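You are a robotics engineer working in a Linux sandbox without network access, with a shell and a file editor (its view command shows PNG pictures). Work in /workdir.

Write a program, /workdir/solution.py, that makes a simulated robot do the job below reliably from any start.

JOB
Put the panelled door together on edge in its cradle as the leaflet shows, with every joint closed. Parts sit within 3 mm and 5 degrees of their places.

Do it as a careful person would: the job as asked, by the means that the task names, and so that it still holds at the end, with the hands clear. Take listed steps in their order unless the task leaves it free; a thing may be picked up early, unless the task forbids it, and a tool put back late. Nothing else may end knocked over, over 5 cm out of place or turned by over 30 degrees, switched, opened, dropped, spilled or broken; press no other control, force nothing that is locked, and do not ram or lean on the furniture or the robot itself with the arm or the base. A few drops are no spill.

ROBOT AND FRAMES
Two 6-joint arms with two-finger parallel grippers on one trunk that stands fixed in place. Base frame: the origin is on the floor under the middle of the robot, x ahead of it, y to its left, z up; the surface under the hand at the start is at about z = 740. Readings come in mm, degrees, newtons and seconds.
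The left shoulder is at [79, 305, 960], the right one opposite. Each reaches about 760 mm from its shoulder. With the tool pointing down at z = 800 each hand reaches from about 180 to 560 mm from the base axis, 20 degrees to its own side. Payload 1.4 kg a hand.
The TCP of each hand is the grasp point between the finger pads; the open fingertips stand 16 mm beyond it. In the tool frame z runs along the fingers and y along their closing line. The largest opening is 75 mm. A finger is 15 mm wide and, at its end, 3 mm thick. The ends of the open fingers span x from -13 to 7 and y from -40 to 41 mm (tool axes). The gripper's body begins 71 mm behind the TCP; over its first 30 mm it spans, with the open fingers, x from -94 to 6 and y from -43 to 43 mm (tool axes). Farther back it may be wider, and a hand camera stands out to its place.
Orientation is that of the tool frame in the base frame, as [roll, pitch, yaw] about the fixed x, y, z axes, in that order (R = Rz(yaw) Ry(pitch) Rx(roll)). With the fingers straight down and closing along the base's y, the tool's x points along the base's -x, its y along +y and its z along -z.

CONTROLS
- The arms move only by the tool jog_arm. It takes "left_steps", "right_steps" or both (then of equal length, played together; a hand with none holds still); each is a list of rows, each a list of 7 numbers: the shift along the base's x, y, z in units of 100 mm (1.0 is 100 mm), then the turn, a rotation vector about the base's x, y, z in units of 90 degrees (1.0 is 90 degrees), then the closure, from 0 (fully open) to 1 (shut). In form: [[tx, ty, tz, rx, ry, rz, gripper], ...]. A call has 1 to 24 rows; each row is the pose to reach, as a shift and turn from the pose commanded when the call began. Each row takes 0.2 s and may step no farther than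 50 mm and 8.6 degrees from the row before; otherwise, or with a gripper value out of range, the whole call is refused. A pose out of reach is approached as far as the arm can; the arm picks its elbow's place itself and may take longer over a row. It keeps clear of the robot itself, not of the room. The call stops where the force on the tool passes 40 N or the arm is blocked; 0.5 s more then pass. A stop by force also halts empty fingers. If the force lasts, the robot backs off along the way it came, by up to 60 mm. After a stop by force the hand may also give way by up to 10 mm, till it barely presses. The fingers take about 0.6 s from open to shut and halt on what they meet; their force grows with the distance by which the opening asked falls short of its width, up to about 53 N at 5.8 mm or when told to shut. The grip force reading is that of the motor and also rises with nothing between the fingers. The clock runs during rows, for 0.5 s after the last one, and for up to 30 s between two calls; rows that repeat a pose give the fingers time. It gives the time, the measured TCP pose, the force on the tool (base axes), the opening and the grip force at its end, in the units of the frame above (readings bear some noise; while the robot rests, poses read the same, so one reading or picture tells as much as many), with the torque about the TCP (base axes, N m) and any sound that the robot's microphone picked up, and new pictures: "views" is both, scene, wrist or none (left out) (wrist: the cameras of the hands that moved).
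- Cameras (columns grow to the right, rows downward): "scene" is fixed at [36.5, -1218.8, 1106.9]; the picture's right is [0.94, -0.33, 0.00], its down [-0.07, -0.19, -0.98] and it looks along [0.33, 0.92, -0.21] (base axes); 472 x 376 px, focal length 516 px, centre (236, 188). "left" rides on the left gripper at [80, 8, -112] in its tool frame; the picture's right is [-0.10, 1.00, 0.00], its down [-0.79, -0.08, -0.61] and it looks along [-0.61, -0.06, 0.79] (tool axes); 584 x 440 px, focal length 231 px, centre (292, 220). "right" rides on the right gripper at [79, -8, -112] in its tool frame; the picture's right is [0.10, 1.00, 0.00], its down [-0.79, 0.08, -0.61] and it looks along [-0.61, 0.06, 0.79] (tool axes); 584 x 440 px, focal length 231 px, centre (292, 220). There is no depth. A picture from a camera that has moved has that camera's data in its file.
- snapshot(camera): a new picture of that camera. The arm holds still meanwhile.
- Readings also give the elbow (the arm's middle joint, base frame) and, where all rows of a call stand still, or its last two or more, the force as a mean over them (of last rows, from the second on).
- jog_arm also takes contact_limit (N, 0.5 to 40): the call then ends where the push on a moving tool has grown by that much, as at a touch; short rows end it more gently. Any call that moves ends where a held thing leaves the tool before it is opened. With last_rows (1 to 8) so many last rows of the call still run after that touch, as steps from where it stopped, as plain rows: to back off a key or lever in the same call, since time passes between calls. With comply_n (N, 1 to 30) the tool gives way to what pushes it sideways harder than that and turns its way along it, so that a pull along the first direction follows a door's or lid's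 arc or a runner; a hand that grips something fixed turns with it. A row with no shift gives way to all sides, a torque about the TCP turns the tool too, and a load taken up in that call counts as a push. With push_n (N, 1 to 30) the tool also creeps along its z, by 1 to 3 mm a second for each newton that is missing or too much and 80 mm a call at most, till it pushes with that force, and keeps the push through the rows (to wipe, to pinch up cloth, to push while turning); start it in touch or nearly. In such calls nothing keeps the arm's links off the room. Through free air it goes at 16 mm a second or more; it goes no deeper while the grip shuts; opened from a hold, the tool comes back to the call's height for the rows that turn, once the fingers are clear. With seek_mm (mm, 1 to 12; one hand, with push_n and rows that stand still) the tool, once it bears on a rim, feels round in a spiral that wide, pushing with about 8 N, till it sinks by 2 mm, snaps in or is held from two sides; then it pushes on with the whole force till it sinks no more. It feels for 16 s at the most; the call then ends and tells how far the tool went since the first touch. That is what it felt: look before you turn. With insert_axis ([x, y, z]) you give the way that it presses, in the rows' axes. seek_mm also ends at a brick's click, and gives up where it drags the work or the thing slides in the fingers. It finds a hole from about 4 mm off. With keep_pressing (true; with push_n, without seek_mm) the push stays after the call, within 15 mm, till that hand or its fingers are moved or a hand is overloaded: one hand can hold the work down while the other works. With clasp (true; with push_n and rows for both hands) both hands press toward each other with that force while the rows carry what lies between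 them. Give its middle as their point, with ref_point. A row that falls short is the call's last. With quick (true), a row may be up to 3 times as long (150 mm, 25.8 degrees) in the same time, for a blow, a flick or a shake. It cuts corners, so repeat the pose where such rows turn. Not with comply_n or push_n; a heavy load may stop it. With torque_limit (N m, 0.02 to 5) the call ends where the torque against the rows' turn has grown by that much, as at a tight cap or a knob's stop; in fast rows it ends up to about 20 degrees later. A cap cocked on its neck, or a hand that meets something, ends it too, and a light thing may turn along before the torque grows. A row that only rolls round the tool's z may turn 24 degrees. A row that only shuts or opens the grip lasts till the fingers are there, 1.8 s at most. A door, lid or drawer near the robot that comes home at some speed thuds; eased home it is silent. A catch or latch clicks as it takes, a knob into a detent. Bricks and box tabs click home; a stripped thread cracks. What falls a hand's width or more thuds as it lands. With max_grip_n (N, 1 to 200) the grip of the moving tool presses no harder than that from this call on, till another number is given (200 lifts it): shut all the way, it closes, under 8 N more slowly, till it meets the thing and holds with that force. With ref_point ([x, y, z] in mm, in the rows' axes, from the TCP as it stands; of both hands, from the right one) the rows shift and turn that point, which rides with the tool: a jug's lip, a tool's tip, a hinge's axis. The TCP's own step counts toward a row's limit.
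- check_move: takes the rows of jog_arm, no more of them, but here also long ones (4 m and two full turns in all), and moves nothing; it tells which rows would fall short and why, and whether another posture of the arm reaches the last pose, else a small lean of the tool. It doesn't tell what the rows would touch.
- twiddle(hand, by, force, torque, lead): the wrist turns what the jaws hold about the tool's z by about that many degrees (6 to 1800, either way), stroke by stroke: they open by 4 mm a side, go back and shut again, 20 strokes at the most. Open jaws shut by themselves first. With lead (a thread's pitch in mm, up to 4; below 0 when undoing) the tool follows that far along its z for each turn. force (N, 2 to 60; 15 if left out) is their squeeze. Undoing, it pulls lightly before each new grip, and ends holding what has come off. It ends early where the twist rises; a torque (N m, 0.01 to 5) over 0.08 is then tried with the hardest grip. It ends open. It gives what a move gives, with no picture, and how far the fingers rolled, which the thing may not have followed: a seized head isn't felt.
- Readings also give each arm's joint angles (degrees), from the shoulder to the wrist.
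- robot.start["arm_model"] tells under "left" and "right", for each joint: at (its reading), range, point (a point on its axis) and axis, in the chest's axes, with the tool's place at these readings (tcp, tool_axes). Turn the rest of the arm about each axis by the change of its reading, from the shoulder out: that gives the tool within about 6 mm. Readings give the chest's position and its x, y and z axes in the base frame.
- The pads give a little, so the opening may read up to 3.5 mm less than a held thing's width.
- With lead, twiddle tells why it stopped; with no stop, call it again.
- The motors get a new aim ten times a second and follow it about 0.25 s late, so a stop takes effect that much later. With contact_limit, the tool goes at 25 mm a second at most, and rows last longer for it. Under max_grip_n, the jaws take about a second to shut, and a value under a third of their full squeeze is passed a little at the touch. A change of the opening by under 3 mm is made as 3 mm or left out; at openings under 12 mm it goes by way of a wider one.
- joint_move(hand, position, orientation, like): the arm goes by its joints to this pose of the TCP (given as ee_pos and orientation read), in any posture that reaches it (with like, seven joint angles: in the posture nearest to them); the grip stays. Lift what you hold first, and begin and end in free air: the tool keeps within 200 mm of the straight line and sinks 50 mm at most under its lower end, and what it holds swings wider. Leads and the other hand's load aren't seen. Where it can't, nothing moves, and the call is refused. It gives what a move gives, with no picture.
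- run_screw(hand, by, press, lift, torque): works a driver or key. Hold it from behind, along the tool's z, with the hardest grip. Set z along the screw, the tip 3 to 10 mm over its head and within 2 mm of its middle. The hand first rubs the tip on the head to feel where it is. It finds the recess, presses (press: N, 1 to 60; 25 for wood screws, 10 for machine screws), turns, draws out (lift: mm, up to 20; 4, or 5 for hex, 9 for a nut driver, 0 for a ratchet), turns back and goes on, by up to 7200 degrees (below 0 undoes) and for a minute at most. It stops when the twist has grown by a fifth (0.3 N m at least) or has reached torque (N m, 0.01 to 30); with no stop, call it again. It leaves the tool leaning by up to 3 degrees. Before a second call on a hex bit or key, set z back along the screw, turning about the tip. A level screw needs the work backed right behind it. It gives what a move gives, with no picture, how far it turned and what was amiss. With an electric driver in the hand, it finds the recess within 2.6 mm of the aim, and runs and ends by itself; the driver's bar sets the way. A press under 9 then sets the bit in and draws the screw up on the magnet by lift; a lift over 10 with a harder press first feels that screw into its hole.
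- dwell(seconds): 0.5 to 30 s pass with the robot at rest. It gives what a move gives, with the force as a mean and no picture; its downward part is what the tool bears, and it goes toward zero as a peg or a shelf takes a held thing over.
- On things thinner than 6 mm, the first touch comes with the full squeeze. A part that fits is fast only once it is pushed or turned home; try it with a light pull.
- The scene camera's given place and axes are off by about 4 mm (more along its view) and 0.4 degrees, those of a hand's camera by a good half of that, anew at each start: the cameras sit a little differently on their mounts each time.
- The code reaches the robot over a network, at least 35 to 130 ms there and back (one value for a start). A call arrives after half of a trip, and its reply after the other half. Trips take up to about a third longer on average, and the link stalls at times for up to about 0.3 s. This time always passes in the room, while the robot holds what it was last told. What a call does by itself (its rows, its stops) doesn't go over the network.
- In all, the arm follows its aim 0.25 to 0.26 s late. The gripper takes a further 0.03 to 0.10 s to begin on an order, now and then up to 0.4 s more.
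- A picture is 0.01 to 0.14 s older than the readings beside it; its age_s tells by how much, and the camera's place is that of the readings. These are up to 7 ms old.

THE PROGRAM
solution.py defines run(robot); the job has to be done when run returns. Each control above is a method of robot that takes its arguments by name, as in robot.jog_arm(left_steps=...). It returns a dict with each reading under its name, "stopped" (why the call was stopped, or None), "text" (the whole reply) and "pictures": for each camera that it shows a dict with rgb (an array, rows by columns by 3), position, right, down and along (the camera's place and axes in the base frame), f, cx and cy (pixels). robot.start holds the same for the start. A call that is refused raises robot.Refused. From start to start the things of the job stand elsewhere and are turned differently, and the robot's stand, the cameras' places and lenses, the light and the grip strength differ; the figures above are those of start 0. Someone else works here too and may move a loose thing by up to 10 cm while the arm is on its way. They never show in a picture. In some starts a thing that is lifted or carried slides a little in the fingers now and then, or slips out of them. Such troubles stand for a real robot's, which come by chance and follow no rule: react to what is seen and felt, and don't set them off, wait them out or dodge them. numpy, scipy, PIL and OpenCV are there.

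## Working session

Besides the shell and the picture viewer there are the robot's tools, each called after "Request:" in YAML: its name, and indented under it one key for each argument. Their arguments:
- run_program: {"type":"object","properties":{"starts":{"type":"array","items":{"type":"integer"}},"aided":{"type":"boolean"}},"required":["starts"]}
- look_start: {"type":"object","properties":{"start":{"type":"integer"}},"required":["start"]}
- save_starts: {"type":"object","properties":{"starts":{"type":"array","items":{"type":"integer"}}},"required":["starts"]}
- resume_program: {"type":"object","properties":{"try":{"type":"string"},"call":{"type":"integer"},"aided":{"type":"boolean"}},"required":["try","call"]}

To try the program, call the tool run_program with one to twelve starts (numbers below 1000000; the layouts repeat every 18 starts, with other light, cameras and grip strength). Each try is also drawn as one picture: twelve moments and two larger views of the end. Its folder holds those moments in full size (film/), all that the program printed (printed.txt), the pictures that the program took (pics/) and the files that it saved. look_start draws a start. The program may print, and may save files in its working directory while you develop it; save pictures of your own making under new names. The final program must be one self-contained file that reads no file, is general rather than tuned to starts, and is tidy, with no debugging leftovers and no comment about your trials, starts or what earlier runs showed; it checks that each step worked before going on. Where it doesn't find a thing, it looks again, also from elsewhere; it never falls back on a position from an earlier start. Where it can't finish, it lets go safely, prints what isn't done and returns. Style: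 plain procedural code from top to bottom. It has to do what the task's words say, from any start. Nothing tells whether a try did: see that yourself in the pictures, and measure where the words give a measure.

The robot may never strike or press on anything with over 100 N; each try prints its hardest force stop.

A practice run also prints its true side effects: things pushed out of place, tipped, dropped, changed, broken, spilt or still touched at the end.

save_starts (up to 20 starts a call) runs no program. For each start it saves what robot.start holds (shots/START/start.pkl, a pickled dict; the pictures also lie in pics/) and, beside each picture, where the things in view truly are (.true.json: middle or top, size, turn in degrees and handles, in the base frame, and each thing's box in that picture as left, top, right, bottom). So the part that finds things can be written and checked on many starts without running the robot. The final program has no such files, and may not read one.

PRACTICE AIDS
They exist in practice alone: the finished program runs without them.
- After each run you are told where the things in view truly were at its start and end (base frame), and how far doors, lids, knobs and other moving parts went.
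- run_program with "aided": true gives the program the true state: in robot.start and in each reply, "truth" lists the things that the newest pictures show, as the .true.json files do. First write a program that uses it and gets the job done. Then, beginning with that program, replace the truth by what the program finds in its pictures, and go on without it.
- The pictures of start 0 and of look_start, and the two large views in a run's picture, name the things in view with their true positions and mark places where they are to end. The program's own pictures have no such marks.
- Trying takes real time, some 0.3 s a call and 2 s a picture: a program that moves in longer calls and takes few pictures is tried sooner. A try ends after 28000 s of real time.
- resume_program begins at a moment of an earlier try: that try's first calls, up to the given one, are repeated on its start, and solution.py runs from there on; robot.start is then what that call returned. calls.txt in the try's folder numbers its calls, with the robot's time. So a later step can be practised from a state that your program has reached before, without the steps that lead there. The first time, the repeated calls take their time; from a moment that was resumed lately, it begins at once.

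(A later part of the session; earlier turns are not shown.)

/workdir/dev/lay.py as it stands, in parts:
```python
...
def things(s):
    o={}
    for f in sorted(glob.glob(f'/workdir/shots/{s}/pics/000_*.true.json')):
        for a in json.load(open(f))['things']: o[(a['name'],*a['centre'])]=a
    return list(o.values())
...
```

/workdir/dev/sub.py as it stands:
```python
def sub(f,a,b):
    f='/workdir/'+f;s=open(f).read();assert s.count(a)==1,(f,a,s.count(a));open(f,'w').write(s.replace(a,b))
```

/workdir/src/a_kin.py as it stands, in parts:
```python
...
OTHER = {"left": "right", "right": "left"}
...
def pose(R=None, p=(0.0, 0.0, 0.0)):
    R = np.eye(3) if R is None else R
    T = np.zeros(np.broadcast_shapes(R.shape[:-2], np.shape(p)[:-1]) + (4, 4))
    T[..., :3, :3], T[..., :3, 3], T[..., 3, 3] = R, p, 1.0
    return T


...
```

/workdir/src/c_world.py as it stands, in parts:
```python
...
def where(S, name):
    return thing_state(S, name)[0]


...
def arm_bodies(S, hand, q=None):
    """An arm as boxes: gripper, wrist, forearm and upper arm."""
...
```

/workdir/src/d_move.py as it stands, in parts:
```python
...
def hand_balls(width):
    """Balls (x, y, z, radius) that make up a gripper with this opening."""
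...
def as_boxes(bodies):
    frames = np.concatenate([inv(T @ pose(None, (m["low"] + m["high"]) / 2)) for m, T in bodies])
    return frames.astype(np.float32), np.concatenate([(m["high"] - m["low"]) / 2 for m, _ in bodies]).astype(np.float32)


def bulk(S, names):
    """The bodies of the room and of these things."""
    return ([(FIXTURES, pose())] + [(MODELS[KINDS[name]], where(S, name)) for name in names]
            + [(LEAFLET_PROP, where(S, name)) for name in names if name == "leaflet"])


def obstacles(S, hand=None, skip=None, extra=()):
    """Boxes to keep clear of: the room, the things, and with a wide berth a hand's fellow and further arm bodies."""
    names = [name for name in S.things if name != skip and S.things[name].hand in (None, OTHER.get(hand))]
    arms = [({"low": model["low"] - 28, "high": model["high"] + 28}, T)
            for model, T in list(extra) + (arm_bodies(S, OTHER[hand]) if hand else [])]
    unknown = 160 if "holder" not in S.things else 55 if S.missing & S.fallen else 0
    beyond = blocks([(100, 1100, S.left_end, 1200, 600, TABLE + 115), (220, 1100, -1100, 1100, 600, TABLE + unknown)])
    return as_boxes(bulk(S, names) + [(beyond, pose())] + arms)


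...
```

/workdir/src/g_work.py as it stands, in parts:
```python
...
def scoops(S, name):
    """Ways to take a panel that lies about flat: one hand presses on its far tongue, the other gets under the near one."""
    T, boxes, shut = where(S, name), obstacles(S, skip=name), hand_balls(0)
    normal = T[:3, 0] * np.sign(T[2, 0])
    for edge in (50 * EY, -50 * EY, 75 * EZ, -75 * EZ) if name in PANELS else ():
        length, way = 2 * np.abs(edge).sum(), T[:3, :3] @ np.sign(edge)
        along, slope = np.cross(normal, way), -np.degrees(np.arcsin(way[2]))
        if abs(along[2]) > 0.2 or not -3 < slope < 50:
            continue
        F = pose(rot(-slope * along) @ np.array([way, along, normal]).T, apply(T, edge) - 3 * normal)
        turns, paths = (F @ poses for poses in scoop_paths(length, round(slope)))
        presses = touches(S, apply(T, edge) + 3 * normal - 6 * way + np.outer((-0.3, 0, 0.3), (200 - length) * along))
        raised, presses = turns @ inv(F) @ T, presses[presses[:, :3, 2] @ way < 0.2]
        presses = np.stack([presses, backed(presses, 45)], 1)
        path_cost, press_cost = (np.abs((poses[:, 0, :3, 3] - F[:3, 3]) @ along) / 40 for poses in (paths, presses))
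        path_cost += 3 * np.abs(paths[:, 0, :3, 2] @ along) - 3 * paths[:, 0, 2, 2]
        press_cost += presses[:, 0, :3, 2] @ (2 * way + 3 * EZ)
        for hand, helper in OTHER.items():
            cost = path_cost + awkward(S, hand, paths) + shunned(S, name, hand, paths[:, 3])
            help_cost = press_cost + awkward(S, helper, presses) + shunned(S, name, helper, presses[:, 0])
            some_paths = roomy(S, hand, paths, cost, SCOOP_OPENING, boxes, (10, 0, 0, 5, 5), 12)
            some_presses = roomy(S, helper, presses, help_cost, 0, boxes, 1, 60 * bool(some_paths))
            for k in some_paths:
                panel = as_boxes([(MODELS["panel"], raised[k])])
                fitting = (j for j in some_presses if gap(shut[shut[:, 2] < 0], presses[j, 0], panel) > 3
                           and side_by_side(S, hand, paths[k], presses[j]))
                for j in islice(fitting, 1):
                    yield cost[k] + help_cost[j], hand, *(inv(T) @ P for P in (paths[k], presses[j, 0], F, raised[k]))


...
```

View /workdir/dev/s.png

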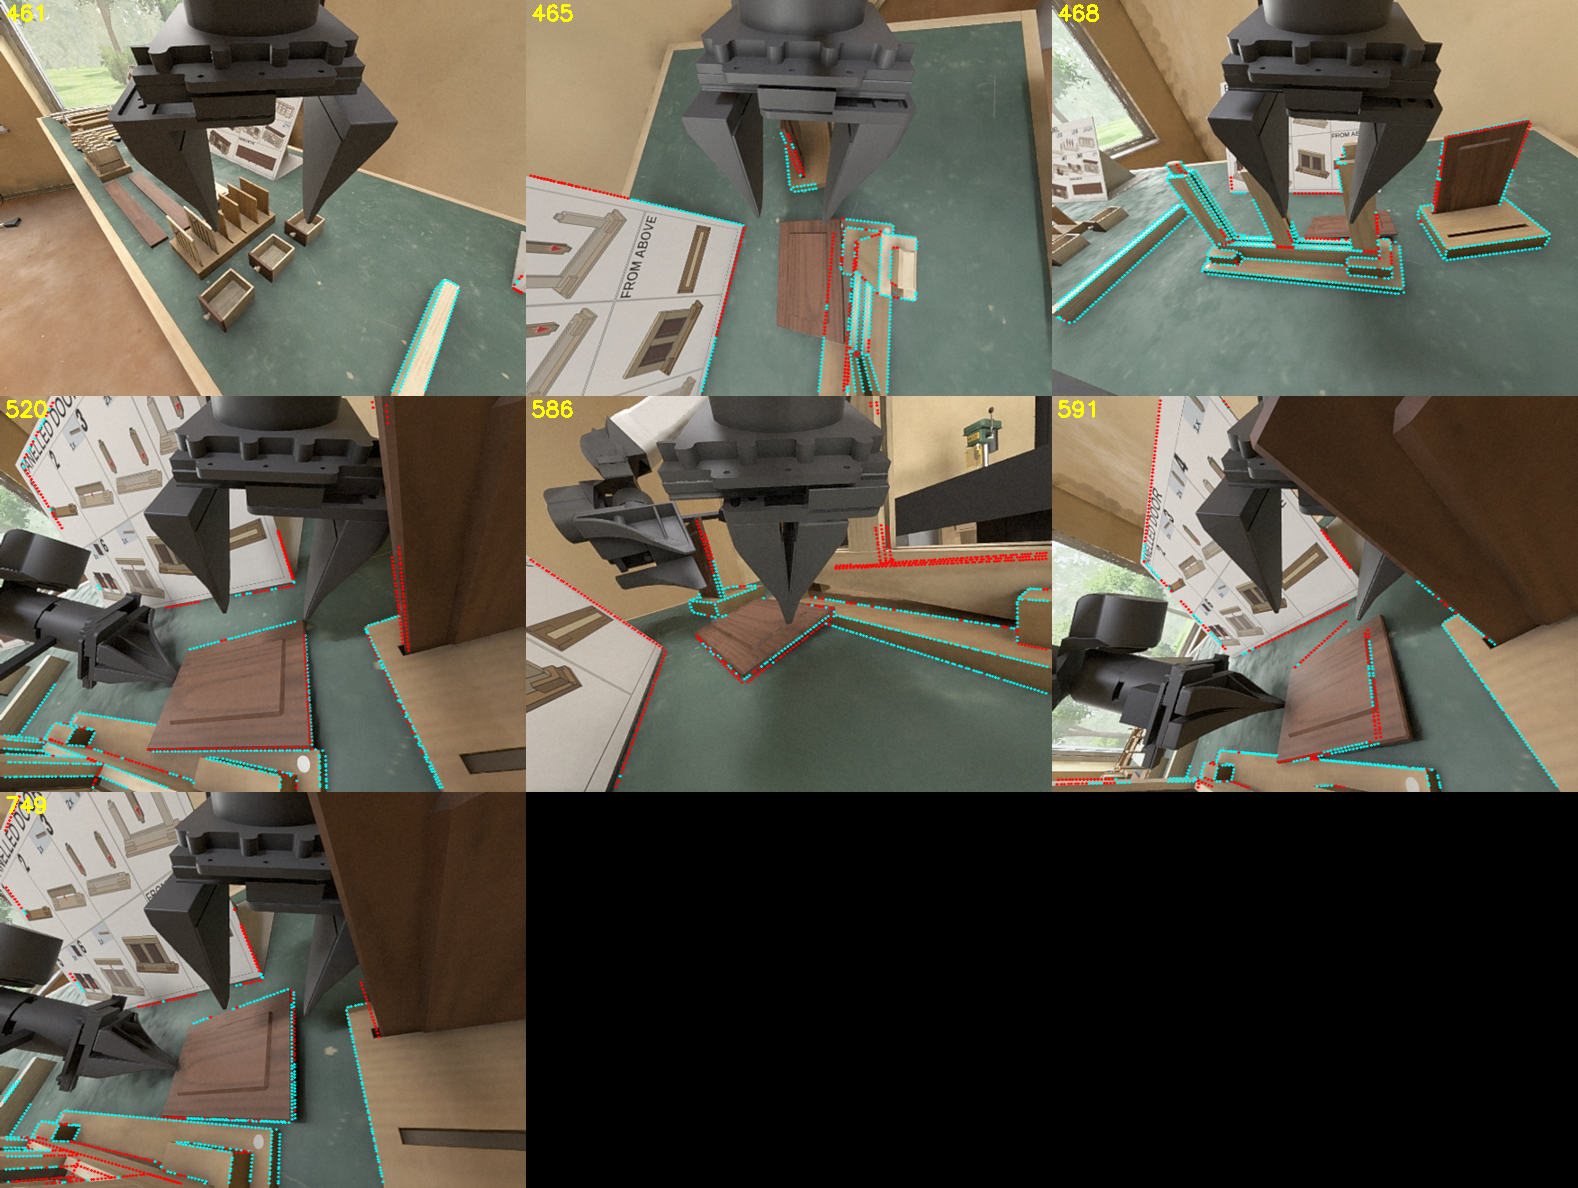

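```bash
cd /workdir; python3 - <<'E'
exec(open('dev/sub.py').read())
sub('src/d_move.py','''def obstacles(S, hand=None, skip=None, extra=()):
    """Boxes to keep clear of: the room, the things, and with a wide berth a hand's fellow and further arm bodies."""
    names = [name for name in S.things if name != skip and S.things[name].hand in (None, OTHER.get(hand))]
    arms = [({"low": model["low"] - 28, "high": model["high"] + 28}, T)
            for model, T in list(extra) + (arm_bodies(S, OTHER[hand]) if hand else [])]
''','''def grown(bodies, berth):
    return [({"low": model["low"] - berth, "high": model["high"] + berth}, T) for model, T in bodies]


def obstacles(S, hand=None, skip=None, extra=(), berth=0):
    """Boxes to keep clear of: the room, the things, and with a wide berth a hand's fellow and further arm bodies."""
    names = [name for name in S.things if name != skip and S.things[name].hand in (None, OTHER.get(hand))]
    room, *things = bulk(S, names)
    arms = list(extra) + (arm_bodies(S, OTHER[hand]) if hand else [])
''')
sub('src/d_move.py','as_boxes(bulk(S, names) + [(beyond, pose())] + arms)','as_boxes([room, (beyond, pose()), *grown(things, berth), *grown(arms, 28)])')
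sub('src/g_work.py','T, boxes, shut = where(S, name), obstacles(S, skip=name), hand_balls(0)','T, boxes, shut = where(S, name), obstacles(S, skip=name, berth=8), hand_balls(0)')
E
awk -F'[][]' '$2>=345 && $2<=500' runs/043_start4/out.txt | grep -v 'best\|sorted\|watch\|press\|creep' | cut -c1-190 | tail -64
```

```text
[364] look right firnel:45/0.51 
[365] look left cradle:144/0.83 botile:169/0.53 topile:85/0.81 holder:5/0.48 firnel:141/0.68 firail:46/0.56 secail:13/1.04 muntin:133/0.64 
[366] poke [ 4.7 -2.6  0.   1.7  0.5 -0.3] d=1.9 -1.8 141.1 t=1.8 0.7 -0.1 F=0 1 2 w=5.4
[367] look right firnel:51/0.47 
[368] look left cradle:147/0.84 botile:167/0.56 topile:85/0.82 holder:5/0.42 firnel:133/0.70 firail:48/0.57 secail:15/1.01 muntin:133/0.57 
[376] coaxed
[377] look right muntin:70/0.49 
[378] look left cradle:141/0.79 botile:170/0.56 topile:84/0.81 firnel:65/0.46 firail:47/0.60 secail:11/0.98 muntin:105/0.54 
[378] TRIAL first panel True
[380] look right firnel:50/0.71 muntin:3/0.39 
[381] look left cradle:147/0.84 botile:170/0.55 topile:84/0.77 holder:6/0.35 firnel:109/0.68 firail:49/0.55 secail:17/0.96 LOST muntin
[383] look right firnel:25/0.73 muntin:26/0.68 
[384] look left cradle:146/0.84 botile:170/0.54 topile:84/0.83 holder:3/0.49 firnel:108/0.65 firail:47/0.57 secail:18/0.94 muntin:119/0.57 
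[386] look right muntin:67/0.56 
[387] look left cradle:146/0.86 botile:171/0.55 topile:84/0.81 firnel:61/0.61 firail:46/0.62 secail:12/0.94 muntin:109/0.56 
[389] look right muntin:78/0.53 
[390] look left cradle:144/0.85 botile:169/0.55 topile:84/0.81 firnel:39/0.56 firail:47/0.60 secail:4/1.01 muntin:98/0.50 
[395] look right cradle:88/0.72 botile:102/0.73 holder:68/0.76 firnel:49/0.37 secnel:79/0.74 firail:52/0.60 secail:189/0.71 muntin:181/0.49 
[395] MARK checked 5 -0.2/-0.2 t=799.1 cpu=98 real=548 checks=239
[398] plan second panel r c1.9 p0,52 dir91/60 h12
[402] look right cradle:158/0.79 botile:27/0.46 topile:45/0.77 holder:46/0.95 firail:30/0.67 secail:85/0.60 muntin:76/0.58 LOST second panel
[405] look right cradle:63/0.78 botile:14/0.46 topile:49/0.92 firail:51/0.65 secail:13/0.56 muntin:58/0.66 
[405] plan second panel r c3.3 p0,66 dir91/80 h24
[409] look right cradle:94/0.71 botile:32/0.57 topile:51/0.72 secnel:13/0.48 firail:38/0.74 secail:99/0.69 muntin:97/0.59 
[411] look right cradle:93/0.73 botile:39/0.52 topile:46/0.74 firail:39/0.73 secail:102/0.67 muntin:101/0.70 LOST second panel
[414] look right cradle:73/0.77 botile:17/0.41 topile:44/0.92 firnel:12/0.29 firail:73/0.61 muntin:16/0.63 
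[414] plan second panel r c5.3 p0,66 dir91/90 h36
[418] look right cradle:53/0.68 botile:31/0.47 topile:43/0.65 firail:43/0.68 secail:103/0.70 muntin:109/0.62 LOST second panel
[421] look right cradle:45/0.76 botile:12/0.34 secail:11/0.54 
[421] plan second panel r c5.6 p-30,52 dir91/55 h24
[424] look right cradle:131/0.81 botile:21/0.43 topile:47/0.88 holder:52/0.93 secnel:79/0.25 firail:29/0.50 secail:75/0.71 muntin:49/0.68 
[427] look right cradle:137/0.79 botile:24/0.37 topile:45/0.84 holder:54/0.94 firail:29/0.62 secail:81/0.70 muntin:53/0.67 LOST second panel
[429] look right cradle:44/0.70 botile:9/0.38 secail:15/0.66 
[429] plan second panel r c6.9 p0,52 dir91/70 h24
[433] look right cradle:165/0.77 botile:26/0.52 topile:46/0.72 holder:34/0.95 secnel:12/0.11 firail:33/0.72 secail:91/0.59 muntin:82/0.58 
[436] look right cradle:155/0.78 botile:34/0.50 topile:43/0.69 holder:36/0.97 firail:31/0.64 secail:92/0.65 muntin:87/0.68 LOST second panel
[438] look right cradle:33/0.68 botile:24/0.57 secail:16/0.56 muntin:3/0.53 
[438] plan second panel rl c7.8 p-0,52 dir-89/45u h48
[442] look right cradle:113/0.80 botile:26/0.44 topile:28/0.90 holder:102/0.84 firnel:1/0.68 secnel:28/0.24 firail:33/0.64 secail:87/0.59 muntin:80/0.61 
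[445] look right cradle:124/0.82 botile:28/0.42 topile:28/0.82 holder:102/0.88 firnel:1/0.58 firail:37/0.66 secail:94/0.67 muntin:86/0.60 LOST second panel
[448] look right cradle:38/0.80 botile:1/0.58 topile:25/0.90 firail:1/0.26 
[448] plan second panel r c8.4 p-40,66 dir91/85 h24
[452] look right cradle:83/0.73 botile:22/0.55 topile:60/0.71 secnel:73/0.38 firail:36/0.61 secail:92/0.72 muntin:64/0.58 
[454] look right cradle:77/0.72 botile:27/0.53 topile:57/0.73 firail:39/0.72 secail:97/0.65 muntin:70/0.68 LOST second panel
[457] look right cradle:42/0.68 botile:5/0.26 topile:18/0.86 secail:17/0.64 
[457] plan second panel rl c8.7 p-0,52 dir-89/45u h48
[460] look right cradle:175/0.83 botile:47/0.41 topile:35/0.90 holder:57/0.91 firnel:3/0.58 firail:38/0.59 secail:115/0.64 muntin:108/0.68 LOST second panel
[462] look right cradle:41/0.77 botile:2/0.43 secail:1/0.16 
[464] look right cradle:76/0.81 botile:13/0.41 topile:2/0.49 firail:9/0.46 muntin:22/0.66 
[464] plan second panel rl c9.8 p-0,52 dir-89/45u h48
[467] look right cradle:114/0.80 botile:30/0.37 topile:24/0.89 holder:96/0.87 firnel:2/0.29 secnel:34/0.30 firail:32/0.64 secail:81/0.69 muntin:79/0.59 
[472] look right cradle:118/0.80 botile:33/0.43 topile:23/0.93 holder:102/0.86 firnel:2/0.37 firail:34/0.63 secail:90/0.68 muntin:86/0.59 LOST second panel
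[474] look right  
[474] plan second panel r c10.7 p-30,15 dir91/50 h60
[477] look right cradle:116/0.80 botile:17/0.47 topile:44/0.76 holder:111/0.85 secnel:18/0.62 firail:25/0.47 secail:74/0.69 muntin:49/0.63 
[480] look right cradle:120/0.81 botile:19/0.49 topile:44/0.72 holder:119/0.84 firail:29/0.66 secail:81/0.63 muntin:52/0.64 LOST second panel
[480] MARK PRINT Trying again: I can't get hold of the second panel.
[480] TRACE fetch:1919 < run:2303
[484] look left cradle:120/0.69 botile:40/0.48 topile:104/0.62 firail:60/0.65 
[488] look right cradle:146/0.82 botile:30/0.37 topile:44/0.91 firail:30/0.62 secail:84/0.57 muntin:56/0.62 
[491] look left cradle:130/0.52 topile:35/0.83 firail:94/0.55 muntin:24/0.47 LOST bottom stile
[494] look right cradle:35/0.87 topile:33/0.92 firnel:9/0.33 firail:37/0.58 muntin:30/0.55 
[496] look right cradle:34/0.62 topile:35/0.91 firnel:6/0.37 firail:43/0.61 muntin:37/0.63 
[496] plan second panel r c10.4 p30,66 dir91/70 h24
```

```bash
cd /workdir && wc -l src/*.py && ls dev | head -100 && ls runs | tail -20
```

```text
   152 src/a_kin.py
   184 src/b_see.py
   227 src/c_world.py
   298 src/d_move.py
   401 src/e_find.py
   147 src/e_lost.py
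   226 src/f_grasp.py
   711 src/g_work.py
  2346 total
a0.txt
a1.txt
along0.pkl
along1.pkl
base.py
build.py
c.py
cal1.py
cal2.py
cal3.py
cal4.py
cam
cand_0.pkl
cand_1.pkl
drop.py
ent.sh
ex10.py
ex11.py
ex12.py
ex13.py
ex14.py
ex15.py
ex16.py
ex17.py
ex18.py
ex19.py
ex2.py
ex20.py
ex3.py
ex4.py
ex5.py
ex6.py
ex7.py
ex8.py
ex9.py
hook.py
kin0.py
kp.py
last.py
lay.py
mk_survey.py
mock.py
mock0.py
mock2.py
models0.py
o.sh
ortho.py
ov.py
ov0.png
ov1.png
ov2.png
ov3.png
ov4.png
ov5.png
pv.py
reach.py
rp.py
s.png
s1.png
scoop0.py
sheet.py
stand.py
stats.py
sub.py
sv
sv.py
t1.py
t10.py
t11.py
t12.py
t13.py
t14.py
t15.py
t16.py
t17.py
t18.py
t19.py
t2.py
t20.py
t21.py
t22.py
t23.py
t24.py
t25.py
t26.py
t27.py
t28.py
t29.py
t3.py
t30.py
t31.py
t32.py
t33.py
t34.py
t35.py
t36.py
t37.py
t38.py
t39.py
t4.py
040_start124
040_start125
040_start126
040_start127
040_start128
040_start129
040_start130
040_start131
041_start0
041_start4
042_start0
042_start13
042_start2
042_start4
043_start0
043_start10
043_start13
043_start2
043_start4
043_start7
```

```bash
cd /workdir && cat src/a_kin.py src/b_see.py
```

```text
"""Puts the panelled door together in its cradle.

The hand cameras are fitted to box models of the parts. A Kalman filter turns these fits into the poses of the parts
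and the errors of both arms. Grasps and paths are planned on that estimate, and the joints are mated by touch.
Lengths are in mm, angles in degrees, forces in N. A part's x is its thickness, its y runs along the door, its z up.
"""
from contextlib import suppress
from functools import cache
from itertools import islice
from types import SimpleNamespace

import cv2
import numpy as np
from scipy.sparse.csgraph import dijkstra
from scipy.spatial.transform import Rotation as Rot

HANDS = ("left", "right")
OTHER = {"left": "right", "right": "left"}
SIDE = {"left": 1.0, "right": -1.0}
Q_LOW = np.array([-148.0, -88.0, 30.0, -88.0, 2.0, -118.0])
Q_HIGH = np.array([173.0, 118.0, 175.0, 88.0, 178.0, 118.0])
EX, EY, EZ = np.eye(3)


# ---------------------------------------------------------------- poses and arm kinematics

def pose(R=None, p=(0.0, 0.0, 0.0)):
    R = np.eye(3) if R is None else R
    T = np.zeros(np.broadcast_shapes(R.shape[:-2], np.shape(p)[:-1]) + (4, 4))
    T[..., :3, :3], T[..., :3, 3], T[..., 3, 3] = R, p, 1.0
    return T


def rot(vector):
    return cv2.Rodrigues(np.radians(np.asarray(vector, float)))[0]


def twist(e):
    return pose(rot(e[3:]), e[:3])


def turn_of(T):
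    return Rot.from_matrix(T[..., :3, :3]).as_rotvec(degrees=True)


def inv(T):
    R = np.swapaxes(T[..., :3, :3], -1, -2)
    return pose(R, -(R @ T[..., :3, 3:])[..., 0])


def apply(T, points):
    points = np.asarray(points, float)
    if points.ndim == 1:
        return T[..., :3, :3] @ points + T[..., :3, 3]
    return points @ np.swapaxes(T[..., :3, :3], -1, -2) + T[..., None, :3, 3]


def shifted(T, d):
    return pose(T[..., :3, :3], T[..., :3, 3] + d)


def turned(T, vector, point):
    """The pose T turned about a point of the base frame."""
    R = rot(vector)
    return pose(R, point - R @ point) @ T


def between(A, B, s):
    return pose(rot(s * turn_of(B @ inv(A))) @ A[:3, :3], (1 - s) * A[:3, 3] + s * B[:3, 3])


def adjoint(T):
    """Maps a small motion in the frame T to the same motion about the base frame's origin."""
    R = T[:3, :3]
    return np.block([[R, np.radians(np.cross(T[:3, 3], R.T)).T], [np.zeros((3, 3)), R]])


def chain(hand, q):
    """Points and axes of the six joints, and the tool's pose, for one posture or many."""
    s = SIDE[hand]
    q1, q2, q3, q4, q5, q6 = np.moveaxis(np.radians(q)[..., None], -2, 0)
    phi, psi, theta, swing, roll = -s * q1, q2 + q3 - np.pi / 2, q2 + q3 + q4 - np.pi / 2, s * (q5 - np.pi / 2), -s * q6
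    out, n = np.cos(phi) * EX + np.sin(phi) * EY, np.cos(phi) * EY - np.sin(phi) * EX
    base = (60.0, 300.0 * s, 960.0) + 0 * out
    shoulder = base + 20 * out
    elbow = shoulder + 264 * (np.sin(q2) * out + np.cos(q2) * EZ)
    fore = elbow + (245 * np.cos(psi) + 60 * np.sin(psi)) * out + (60 * np.cos(psi) - 245 * np.sin(psi)) * EZ
    u, v = np.cos(theta) * out - np.sin(theta) * EZ, np.sin(theta) * out + np.cos(theta) * EZ
    wrist = fore + 74 * u
    z, y0 = np.cos(swing) * u + np.sin(swing) * n, np.cos(swing) * n - np.sin(swing) * u
    x, y = np.sin(roll) * y0 - np.cos(roll) * v, np.cos(roll) * y0 + np.sin(roll) * v
    return (np.stack([base, shoulder, elbow, fore, wrist, wrist], -2),
            np.stack([0 * n - s * EZ, n, n, n, s * v, -s * z], -2),
            pose(np.stack([x, y, z], -1), wrist + 166.3 * z + 44 * x))


def fk(hand, q):
    return chain(hand, q)[2]


def ik(hand, T, reach=516.0):
    """Joint angles for tool poses (one or many), drawn in to where the wrist is within reach of the shoulder."""
    s = SIDE[hand]
    x, z = T[..., :3, 0], T[..., :3, 2]
    w = T[..., :3, 3] - 166.3 * z - 44 * x - (60.0, 300.0 * s, 960.0)
    phi = np.arctan2(w[..., 1], w[..., 0])
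    c, sn = np.cos(phi), np.sin(phi)
    zr, zn = c * z[..., 0] + sn * z[..., 1], c * z[..., 1] - sn * z[..., 0]
    xr, xn = c * x[..., 0] + sn * x[..., 1], c * x[..., 1] - sn * x[..., 0]
    theta = (np.arctan2(-z[..., 2], zr) + np.pi / 2) % (2 * np.pi) - np.pi / 2
    r = np.hypot(w[..., 0], w[..., 1]) - 20 - 74 * np.cos(theta)
    h = w[..., 2] + 74 * np.sin(theta)
    d, lean = np.clip(np.hypot(r, h), 20, reach), np.arctan2(r, h)
    swing = np.arcsin(np.clip(zn, -1, 1))
    q2 = lean - np.arccos((d * d + 264 ** 2 - 245 ** 2 - 60 ** 2) / (2 * 264 * d))
    psi = np.arctan2(264 * np.cos(q2) - d * np.cos(lean), d * np.sin(lean) - 264 * np.sin(q2)) + np.arctan2(60, 245)
    xu = xr * np.cos(theta) - x[..., 2] * np.sin(theta)
    xv = xr * np.sin(theta) + x[..., 2] * np.cos(theta)
    roll = np.arctan2(np.cos(swing) * xn - np.sin(swing) * xu, -xv)
    return np.degrees(np.stack([-s * phi, q2, psi - q2 + np.pi / 2, theta - psi, np.pi / 2 + s * swing, -s * roll], -1))


def leeway(q):
    """Degrees left to the nearest joint limit; negative for postures that the arm can't take."""
    return np.minimum(q - Q_LOW, Q_HIGH - q).min(-1)


def jacobian(hand, q, point):
    """Shift of a point that rides on the tool, and the turn, per degree of each joint."""
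    points, axes, _ = chain(hand, q)
    return np.swapaxes(np.concatenate([np.radians(np.cross(axes, point[..., None, :] - points)), axes], -1), -1, -2)


def gravity(hand, q):
    """Torque (N m) that the arm's weight puts on each joint."""
    points, axes, T = chain(hand, q)
    middles = [(points[..., k, :] + points[..., min(k + 1, 5), :]) / 2 for k in range(1, 5)] + [apply(T, (-35, 0, -90))]
    torque = 0.0
    for k, (mass, middle) in enumerate(zip((1.47, 0.98, 0.47, 0.4, 0.8), middles)):
        lever = middle[..., None, :] - points
        torque += 0.00981 * mass * (lever[..., 0] * axes[..., 1] - lever[..., 1] * axes[..., 0]) * (np.arange(6) < k + 2)
    return torque


def read_pose(reading, hand):
    R = Rot.from_euler("xyz", reading[hand + "_orientation"], degrees=True).as_matrix()
    return pose(R, reading[hand + "_ee_pos"])


def tool(p, yaw=0.0, tilt=0.0, roll=0.0):
    """Tool pose: fingers down, tilted forward, headed by yaw and rolled about the fingers."""
    return pose(rot(yaw * EZ) @ rot((180 - tilt) * EY) @ rot(roll * EZ), p)


# ---------------------------------------------------------------- edges of box models in a picture

GAMMA = 2.2


def blocks(boxes, stuff="robot"):
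    """A body made of boxes (x0, x1, y0, y1, z0, z1)."""
    boxes = np.array(boxes, float).reshape(-1, 3, 2)
    return {"low": boxes.min(-1), "high": boxes.max(-1), "stuff": stuff}


def solid(boxes, stuff, rims=(), blunt=np.inf, edged=True):
    """A body with points along its boxes' edges and along further rims, none farther than blunt from z = 0."""
    model = blocks(boxes, stuff)
    lines = [(np.array(a, float), np.array(b, float), False) for a, b in rims]
    for low, high in zip(model["low"], model["high"]) if edged else ():
        for k in range(3):
            for a, b in ((low, low), (low, high), (high, low), (high, high)):
                corner = np.where(np.arange(3) == (k + 1) % 3, a, b)
                lines.append((np.where(np.arange(3) == k, low, corner), np.where(np.arange(3) == k, high, corner), True))
    found = []
    for start, end, boxed in lines:
        length = np.linalg.norm(end - start)
        t = (end - start) / length
        s = np.arange(0.5, length, 1.0)
        P = start + s[:, None] * t
        keep = np.abs(P[:, 2]) < blunt
        if boxed:
            u, v = np.roll(t, 1) * 0.02, np.roll(t, 2) * 0.02
            Q = P[:, None, None] + np.array([u + v, u - v, v - u, -u - v])[:, None]
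            keep &= np.all((Q > model["low"]) & (Q < model["high"]), -1).any(-1).sum(-1) % 2 == 1
        found.append((P[keep], np.tile(t, (keep.sum(), 1)), np.minimum(s, length - s)[keep]))
    model["points"], model["tangents"], model["room"] = (np.concatenate(a) for a in zip(*found))
    return model


def gripper_mask(hand, opening, shape):
    """Where a hand's camera sees its own gripper."""
    s = np.clip(opening / 75.0, 0, 1)
    outlines = [([(291, 187), (292, 210), (290, 335), (245, 335), (221, 299), (228, 279), (279, 213)],
                 [(230, 192), (236, 210), (235, 335), (187, 350), (123, 305), (135, 287), (215, 215)]),
                ([(292, 187), (304, 212), (350, 270), (366, 316), (345, 360), (303, 300), (291, 200)],
                 [(357, 182), (377, 206), (452, 259), (488, 307), (440, 364), (367, 300), (353, 195)]),
                ([(188, 305), (360, 298), (360, 340), (180, 340)], [(300, 300), (480, 290), (440, 340), (300, 340)]),
                ([(187, 335), (428, 326), (438, 386), (383, 441), (224, 441), (186, 398), (173, 378)],) * 2]
    mask = np.zeros(shape[:2], np.uint8)
    for shut, wide in outlines:
        cv2.fillPoly(mask, [np.round((1 - s) * np.array(shut) + s * np.array(wide)).astype(np.int32)], 1)
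    mask = cv2.dilate(mask, cv2.getStructuringElement(cv2.MORPH_ELLIPSE, (19, 19)))
    return (mask if hand == "left" else mask[:, ::-1]) > 0


def camera_pose(picture):
    u, _, vt = np.linalg.svd(np.array([picture["right"], picture["down"], picture["along"]]).T)
    return pose(u @ vt, picture["position"])


def project(view, X):
    return view["f"] * X[..., :2] / np.maximum(X[..., 2:], 1.0) + view["centre"]


def cast(scene, rays):
    """Depth, index of the thing and face normal where rays from the camera first meet the scene."""
    depth, thing, normal = np.full(len(rays), np.inf), np.full(len(rays), -1), np.zeros((len(rays), 3))
    for k, (model, T) in enumerate(scene):
        origin = -T[:3, :3].T @ T[:3, 3]
        d = 1.0 / (rays @ T[:3, :3] + 1e-12)[:, None]
        a, b = (model["low"] - origin) * d, (model["high"] - origin) * d
        near = np.minimum(a, b)
        enter = near.max(-1)
        enter[(enter > np.maximum(a, b).min(-1)) | (enter < 0)] = np.inf
        box = enter.argmin(1)
        first = enter[np.arange(len(rays)), box]
        hit = np.flatnonzero(first < depth)
        depth[hit], thing[hit] = first[hit], k
        normal[hit] = T[:3, :3].T[near[hit, box[hit]].argmax(-1)]
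    return depth, thing, normal


def visible_edges(view, scene, wanted, spacing=5.0):
    """Points on the edges that should show. The scene lists (model, pose in the camera's frame)."""
    height, width = view["mask"].shape
    found = []
    for k in wanted:
        model, T = scene[k]
        X, t = apply(T, model["points"]), model["tangents"] @ T[:3, :3].T
        uv = project(view, X)
        step = project(view, X + t) - uv
        speed = np.linalg.norm(step, axis=1) + 1e-9
        i = np.flatnonzero((X[:, 2] > 15) & np.all((uv > 4) & (uv < (width - 5, height - 5)), 1)
                           & (model["room"] * speed > 1.5))
        i = i[~view["mask"][uv[i, 1].astype(int), uv[i, 0].astype(int)]]
        i = i[np.diff(np.floor(np.cumsum(speed[i]) / spacing), prepend=-1) > 0]
        found.append((np.full(len(i), k), i, X[i], uv[i], step[i] / speed[i, None]))
    thing, index, X, uv, along = (np.concatenate(a) for a in zip(*found))
    across = np.c_[-along[:, 1], along[:, 0]]
    pixels = np.vstack([uv, uv - 1.2 * across, uv + 1.2 * across])
    depth, hit, normal = cast(scene, np.c_[(pixels - view["centre"]) / view["f"], np.ones(len(pixels))])
    depth, hit, normal = depth.reshape(3, -1), hit.reshape(3, -1), normal.reshape(3, -1, 3)
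    stuff = np.array([m["stuff"] for m, _ in scene] + [""])[hit]
    alike = (stuff[1] == stuff[2]) & (np.abs((normal[1] * normal[2]).sum(1)) > 0.9)
    rim = np.abs(depth[1] - X[:, 2]) + np.abs(depth[2] - X[:, 2]) < 0.1 * X[:, 2]
    keep = (depth[0] > X[:, 2] - 0.7) & ((hit[1] == thing) | (hit[2] == thing)) & (~alike | rim)
    keep &= (stuff[1] != "robot") & (stuff[2] != "robot")
    outward = (stuff[2] == "table").astype(float) - (stuff[1] == "table")
    edges = {"thing": thing, "index": index, "X": X, "uv": uv, "across": across, "outward": outward}
    return {key: value[keep] for key, value in edges.items()}


def edge_profiles(view, edges, reach):
    """How much of an edge the picture shows at each half pixel across the expected edges."""
    s = np.arange(-reach - 0.5, reach + 0.51, 0.5)
    across = edges["across"]
    along = np.c_[across[:, 1], -across[:, 0]]
    grid = (edges["uv"][:, None] + s[:, None] * across[:, None]).astype(np.float32)
    strips = [cv2.remap(view["light"], grid + np.float32(a * along[:, None]), None, cv2.INTER_CUBIC,
                        borderMode=cv2.BORDER_REPLICATE) for a in (-1.6, 0.0, 1.6)]
    light = sum(strips) / 3
    colour = 255 * np.maximum(light, 0) ** (1 / GAMMA)
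    gradient = np.linalg.norm(light[:, 2:] - light[:, :-2], axis=-1)
    contrast = np.linalg.norm(colour[:, 4:] - colour[:, :-4], axis=-1) / (1.2 + colour[:, 2:-2].mean(-1) / 55)
    redness = (colour[..., 0] - colour[..., 1]) / (colour.sum(-1) + 40)
    redness = np.pad(redness, ((0, 0), (3, 3)), "edge")
    drop = (redness[:, :-8] - redness[:, 8:]) * edges["outward"][:, None]
    trust = np.where(edges["outward"][:, None] != 0, np.clip(0.6 + 14 * drop, 0.05, 1.2), 0.8)
    hidden = cv2.remap(view["mask"].astype(np.uint8), grid[:, 1:-1].copy(), None, cv2.INTER_NEAREST,
                       borderMode=cv2.BORDER_CONSTANT, borderValue=1) > 0
    left, middle, right = gradient[:, :-2], gradient[:, 1:-1], gradient[:, 2:]
    peak = (middle > left) & (middle >= right) & (contrast > 3) & ~hidden[:, 1:-1]
    peak &= middle > 0.3 * cv2.dilate(gradient, np.ones((1, 9), np.uint8))[:, 1:-1]
    place = s[2:-2] + 0.25 * (left - right) / np.minimum(left - 2 * middle + right, -1e-9) * peak
    strength = peak * trust[:, 1:-1] * contrast ** 2 / (contrast ** 2 + 100)
    return place, strength


def nearest_edges(place, strength, blur):
    """For each expected offset, the offset of the likeliest edge and how well it fits."""
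    rows = np.arange(len(place))[:, None]
    top = np.argsort(-strength, 1)[:, :8]
    at, weight = place[rows, top], strength[rows, top]
    s = (np.arange(place.shape[1]) - (place.shape[1] - 1) / 2) * 0.5
    fit = weight[:, None] / (1 + ((at[:, None] - s[:, None]) / blur) ** 2) ** 2
    best = fit.argmax(-1)
    return at[rows, best], fit.max(-1)


def edge_jacobian(view, edges):
    """Pixels across each edge per mm of shift and per degree of turn about the camera, in its axes."""
    X, n = edges["X"], edges["across"]
    g = np.c_[n, -(n * X[:, :2]).sum(1) / X[:, 2]] * (view["f"] / X[:, 2:])
    return np.c_[g, np.radians(np.cross(X, g))]


def align(place, strength, J, known, tries, reach):
    """The best change of unit-variance parameters, now at known, for edges that move by J per unit of them."""
    rows = np.arange(len(J))
    spread = np.percentile(np.linalg.norm(J, axis=1), 80)
    E = np.random.default_rng(0).normal(size=(tries, J.shape[1])) * min(1.1, reach / 2.5 / spread)
    E[0] = 0
    for blur in [b for b in (6.0, 3.0) if b < reach / 2] + [1.6, 0.9]:
        at, fit = nearest_edges(place, strength, blur)
        for _ in range(4):
            cell = np.round(2 * E @ J.T + (place.shape[1] - 1) / 2).astype(int)
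            inside = (cell >= 0) & (cell < place.shape[1])
            cell = np.clip(cell, 0, place.shape[1] - 1)
            target, quality = at[rows, cell], fit[rows, cell] * inside
            weight = quality / (0.7 * blur) ** 2
            score = quality.sum(1) - 0.5 * ((E + known) ** 2).sum(1)
            H = (J.T * weight[:, None]) @ J + np.eye(J.shape[1])
            E = np.linalg.solve(H, ((weight * target) @ J - known)[..., None])[..., 0]
        order = np.argsort(-score)
        result = E[order[0]], H[order[0]], quality[order[0]]
        E = E[order[:max(1, len(E) // 2)]]
    return result


def sample(view, image, X):
    """An image's values at points of the camera's frame, and whether the camera sees there."""
    uv = project(view, X).astype(np.float32).reshape(-1, X.shape[-2], 2)
    values = cv2.remap(image, uv, None, cv2.INTER_LINEAR)
    hidden = cv2.remap(view["mask"].astype(np.uint8), uv, None, cv2.INTER_NEAREST, borderValue=1)
    return values.reshape(X.shape[:-1] + image.shape[2:]), (hidden.reshape(X.shape[:-1]) == 0) & (X[..., 2] > 10)
```

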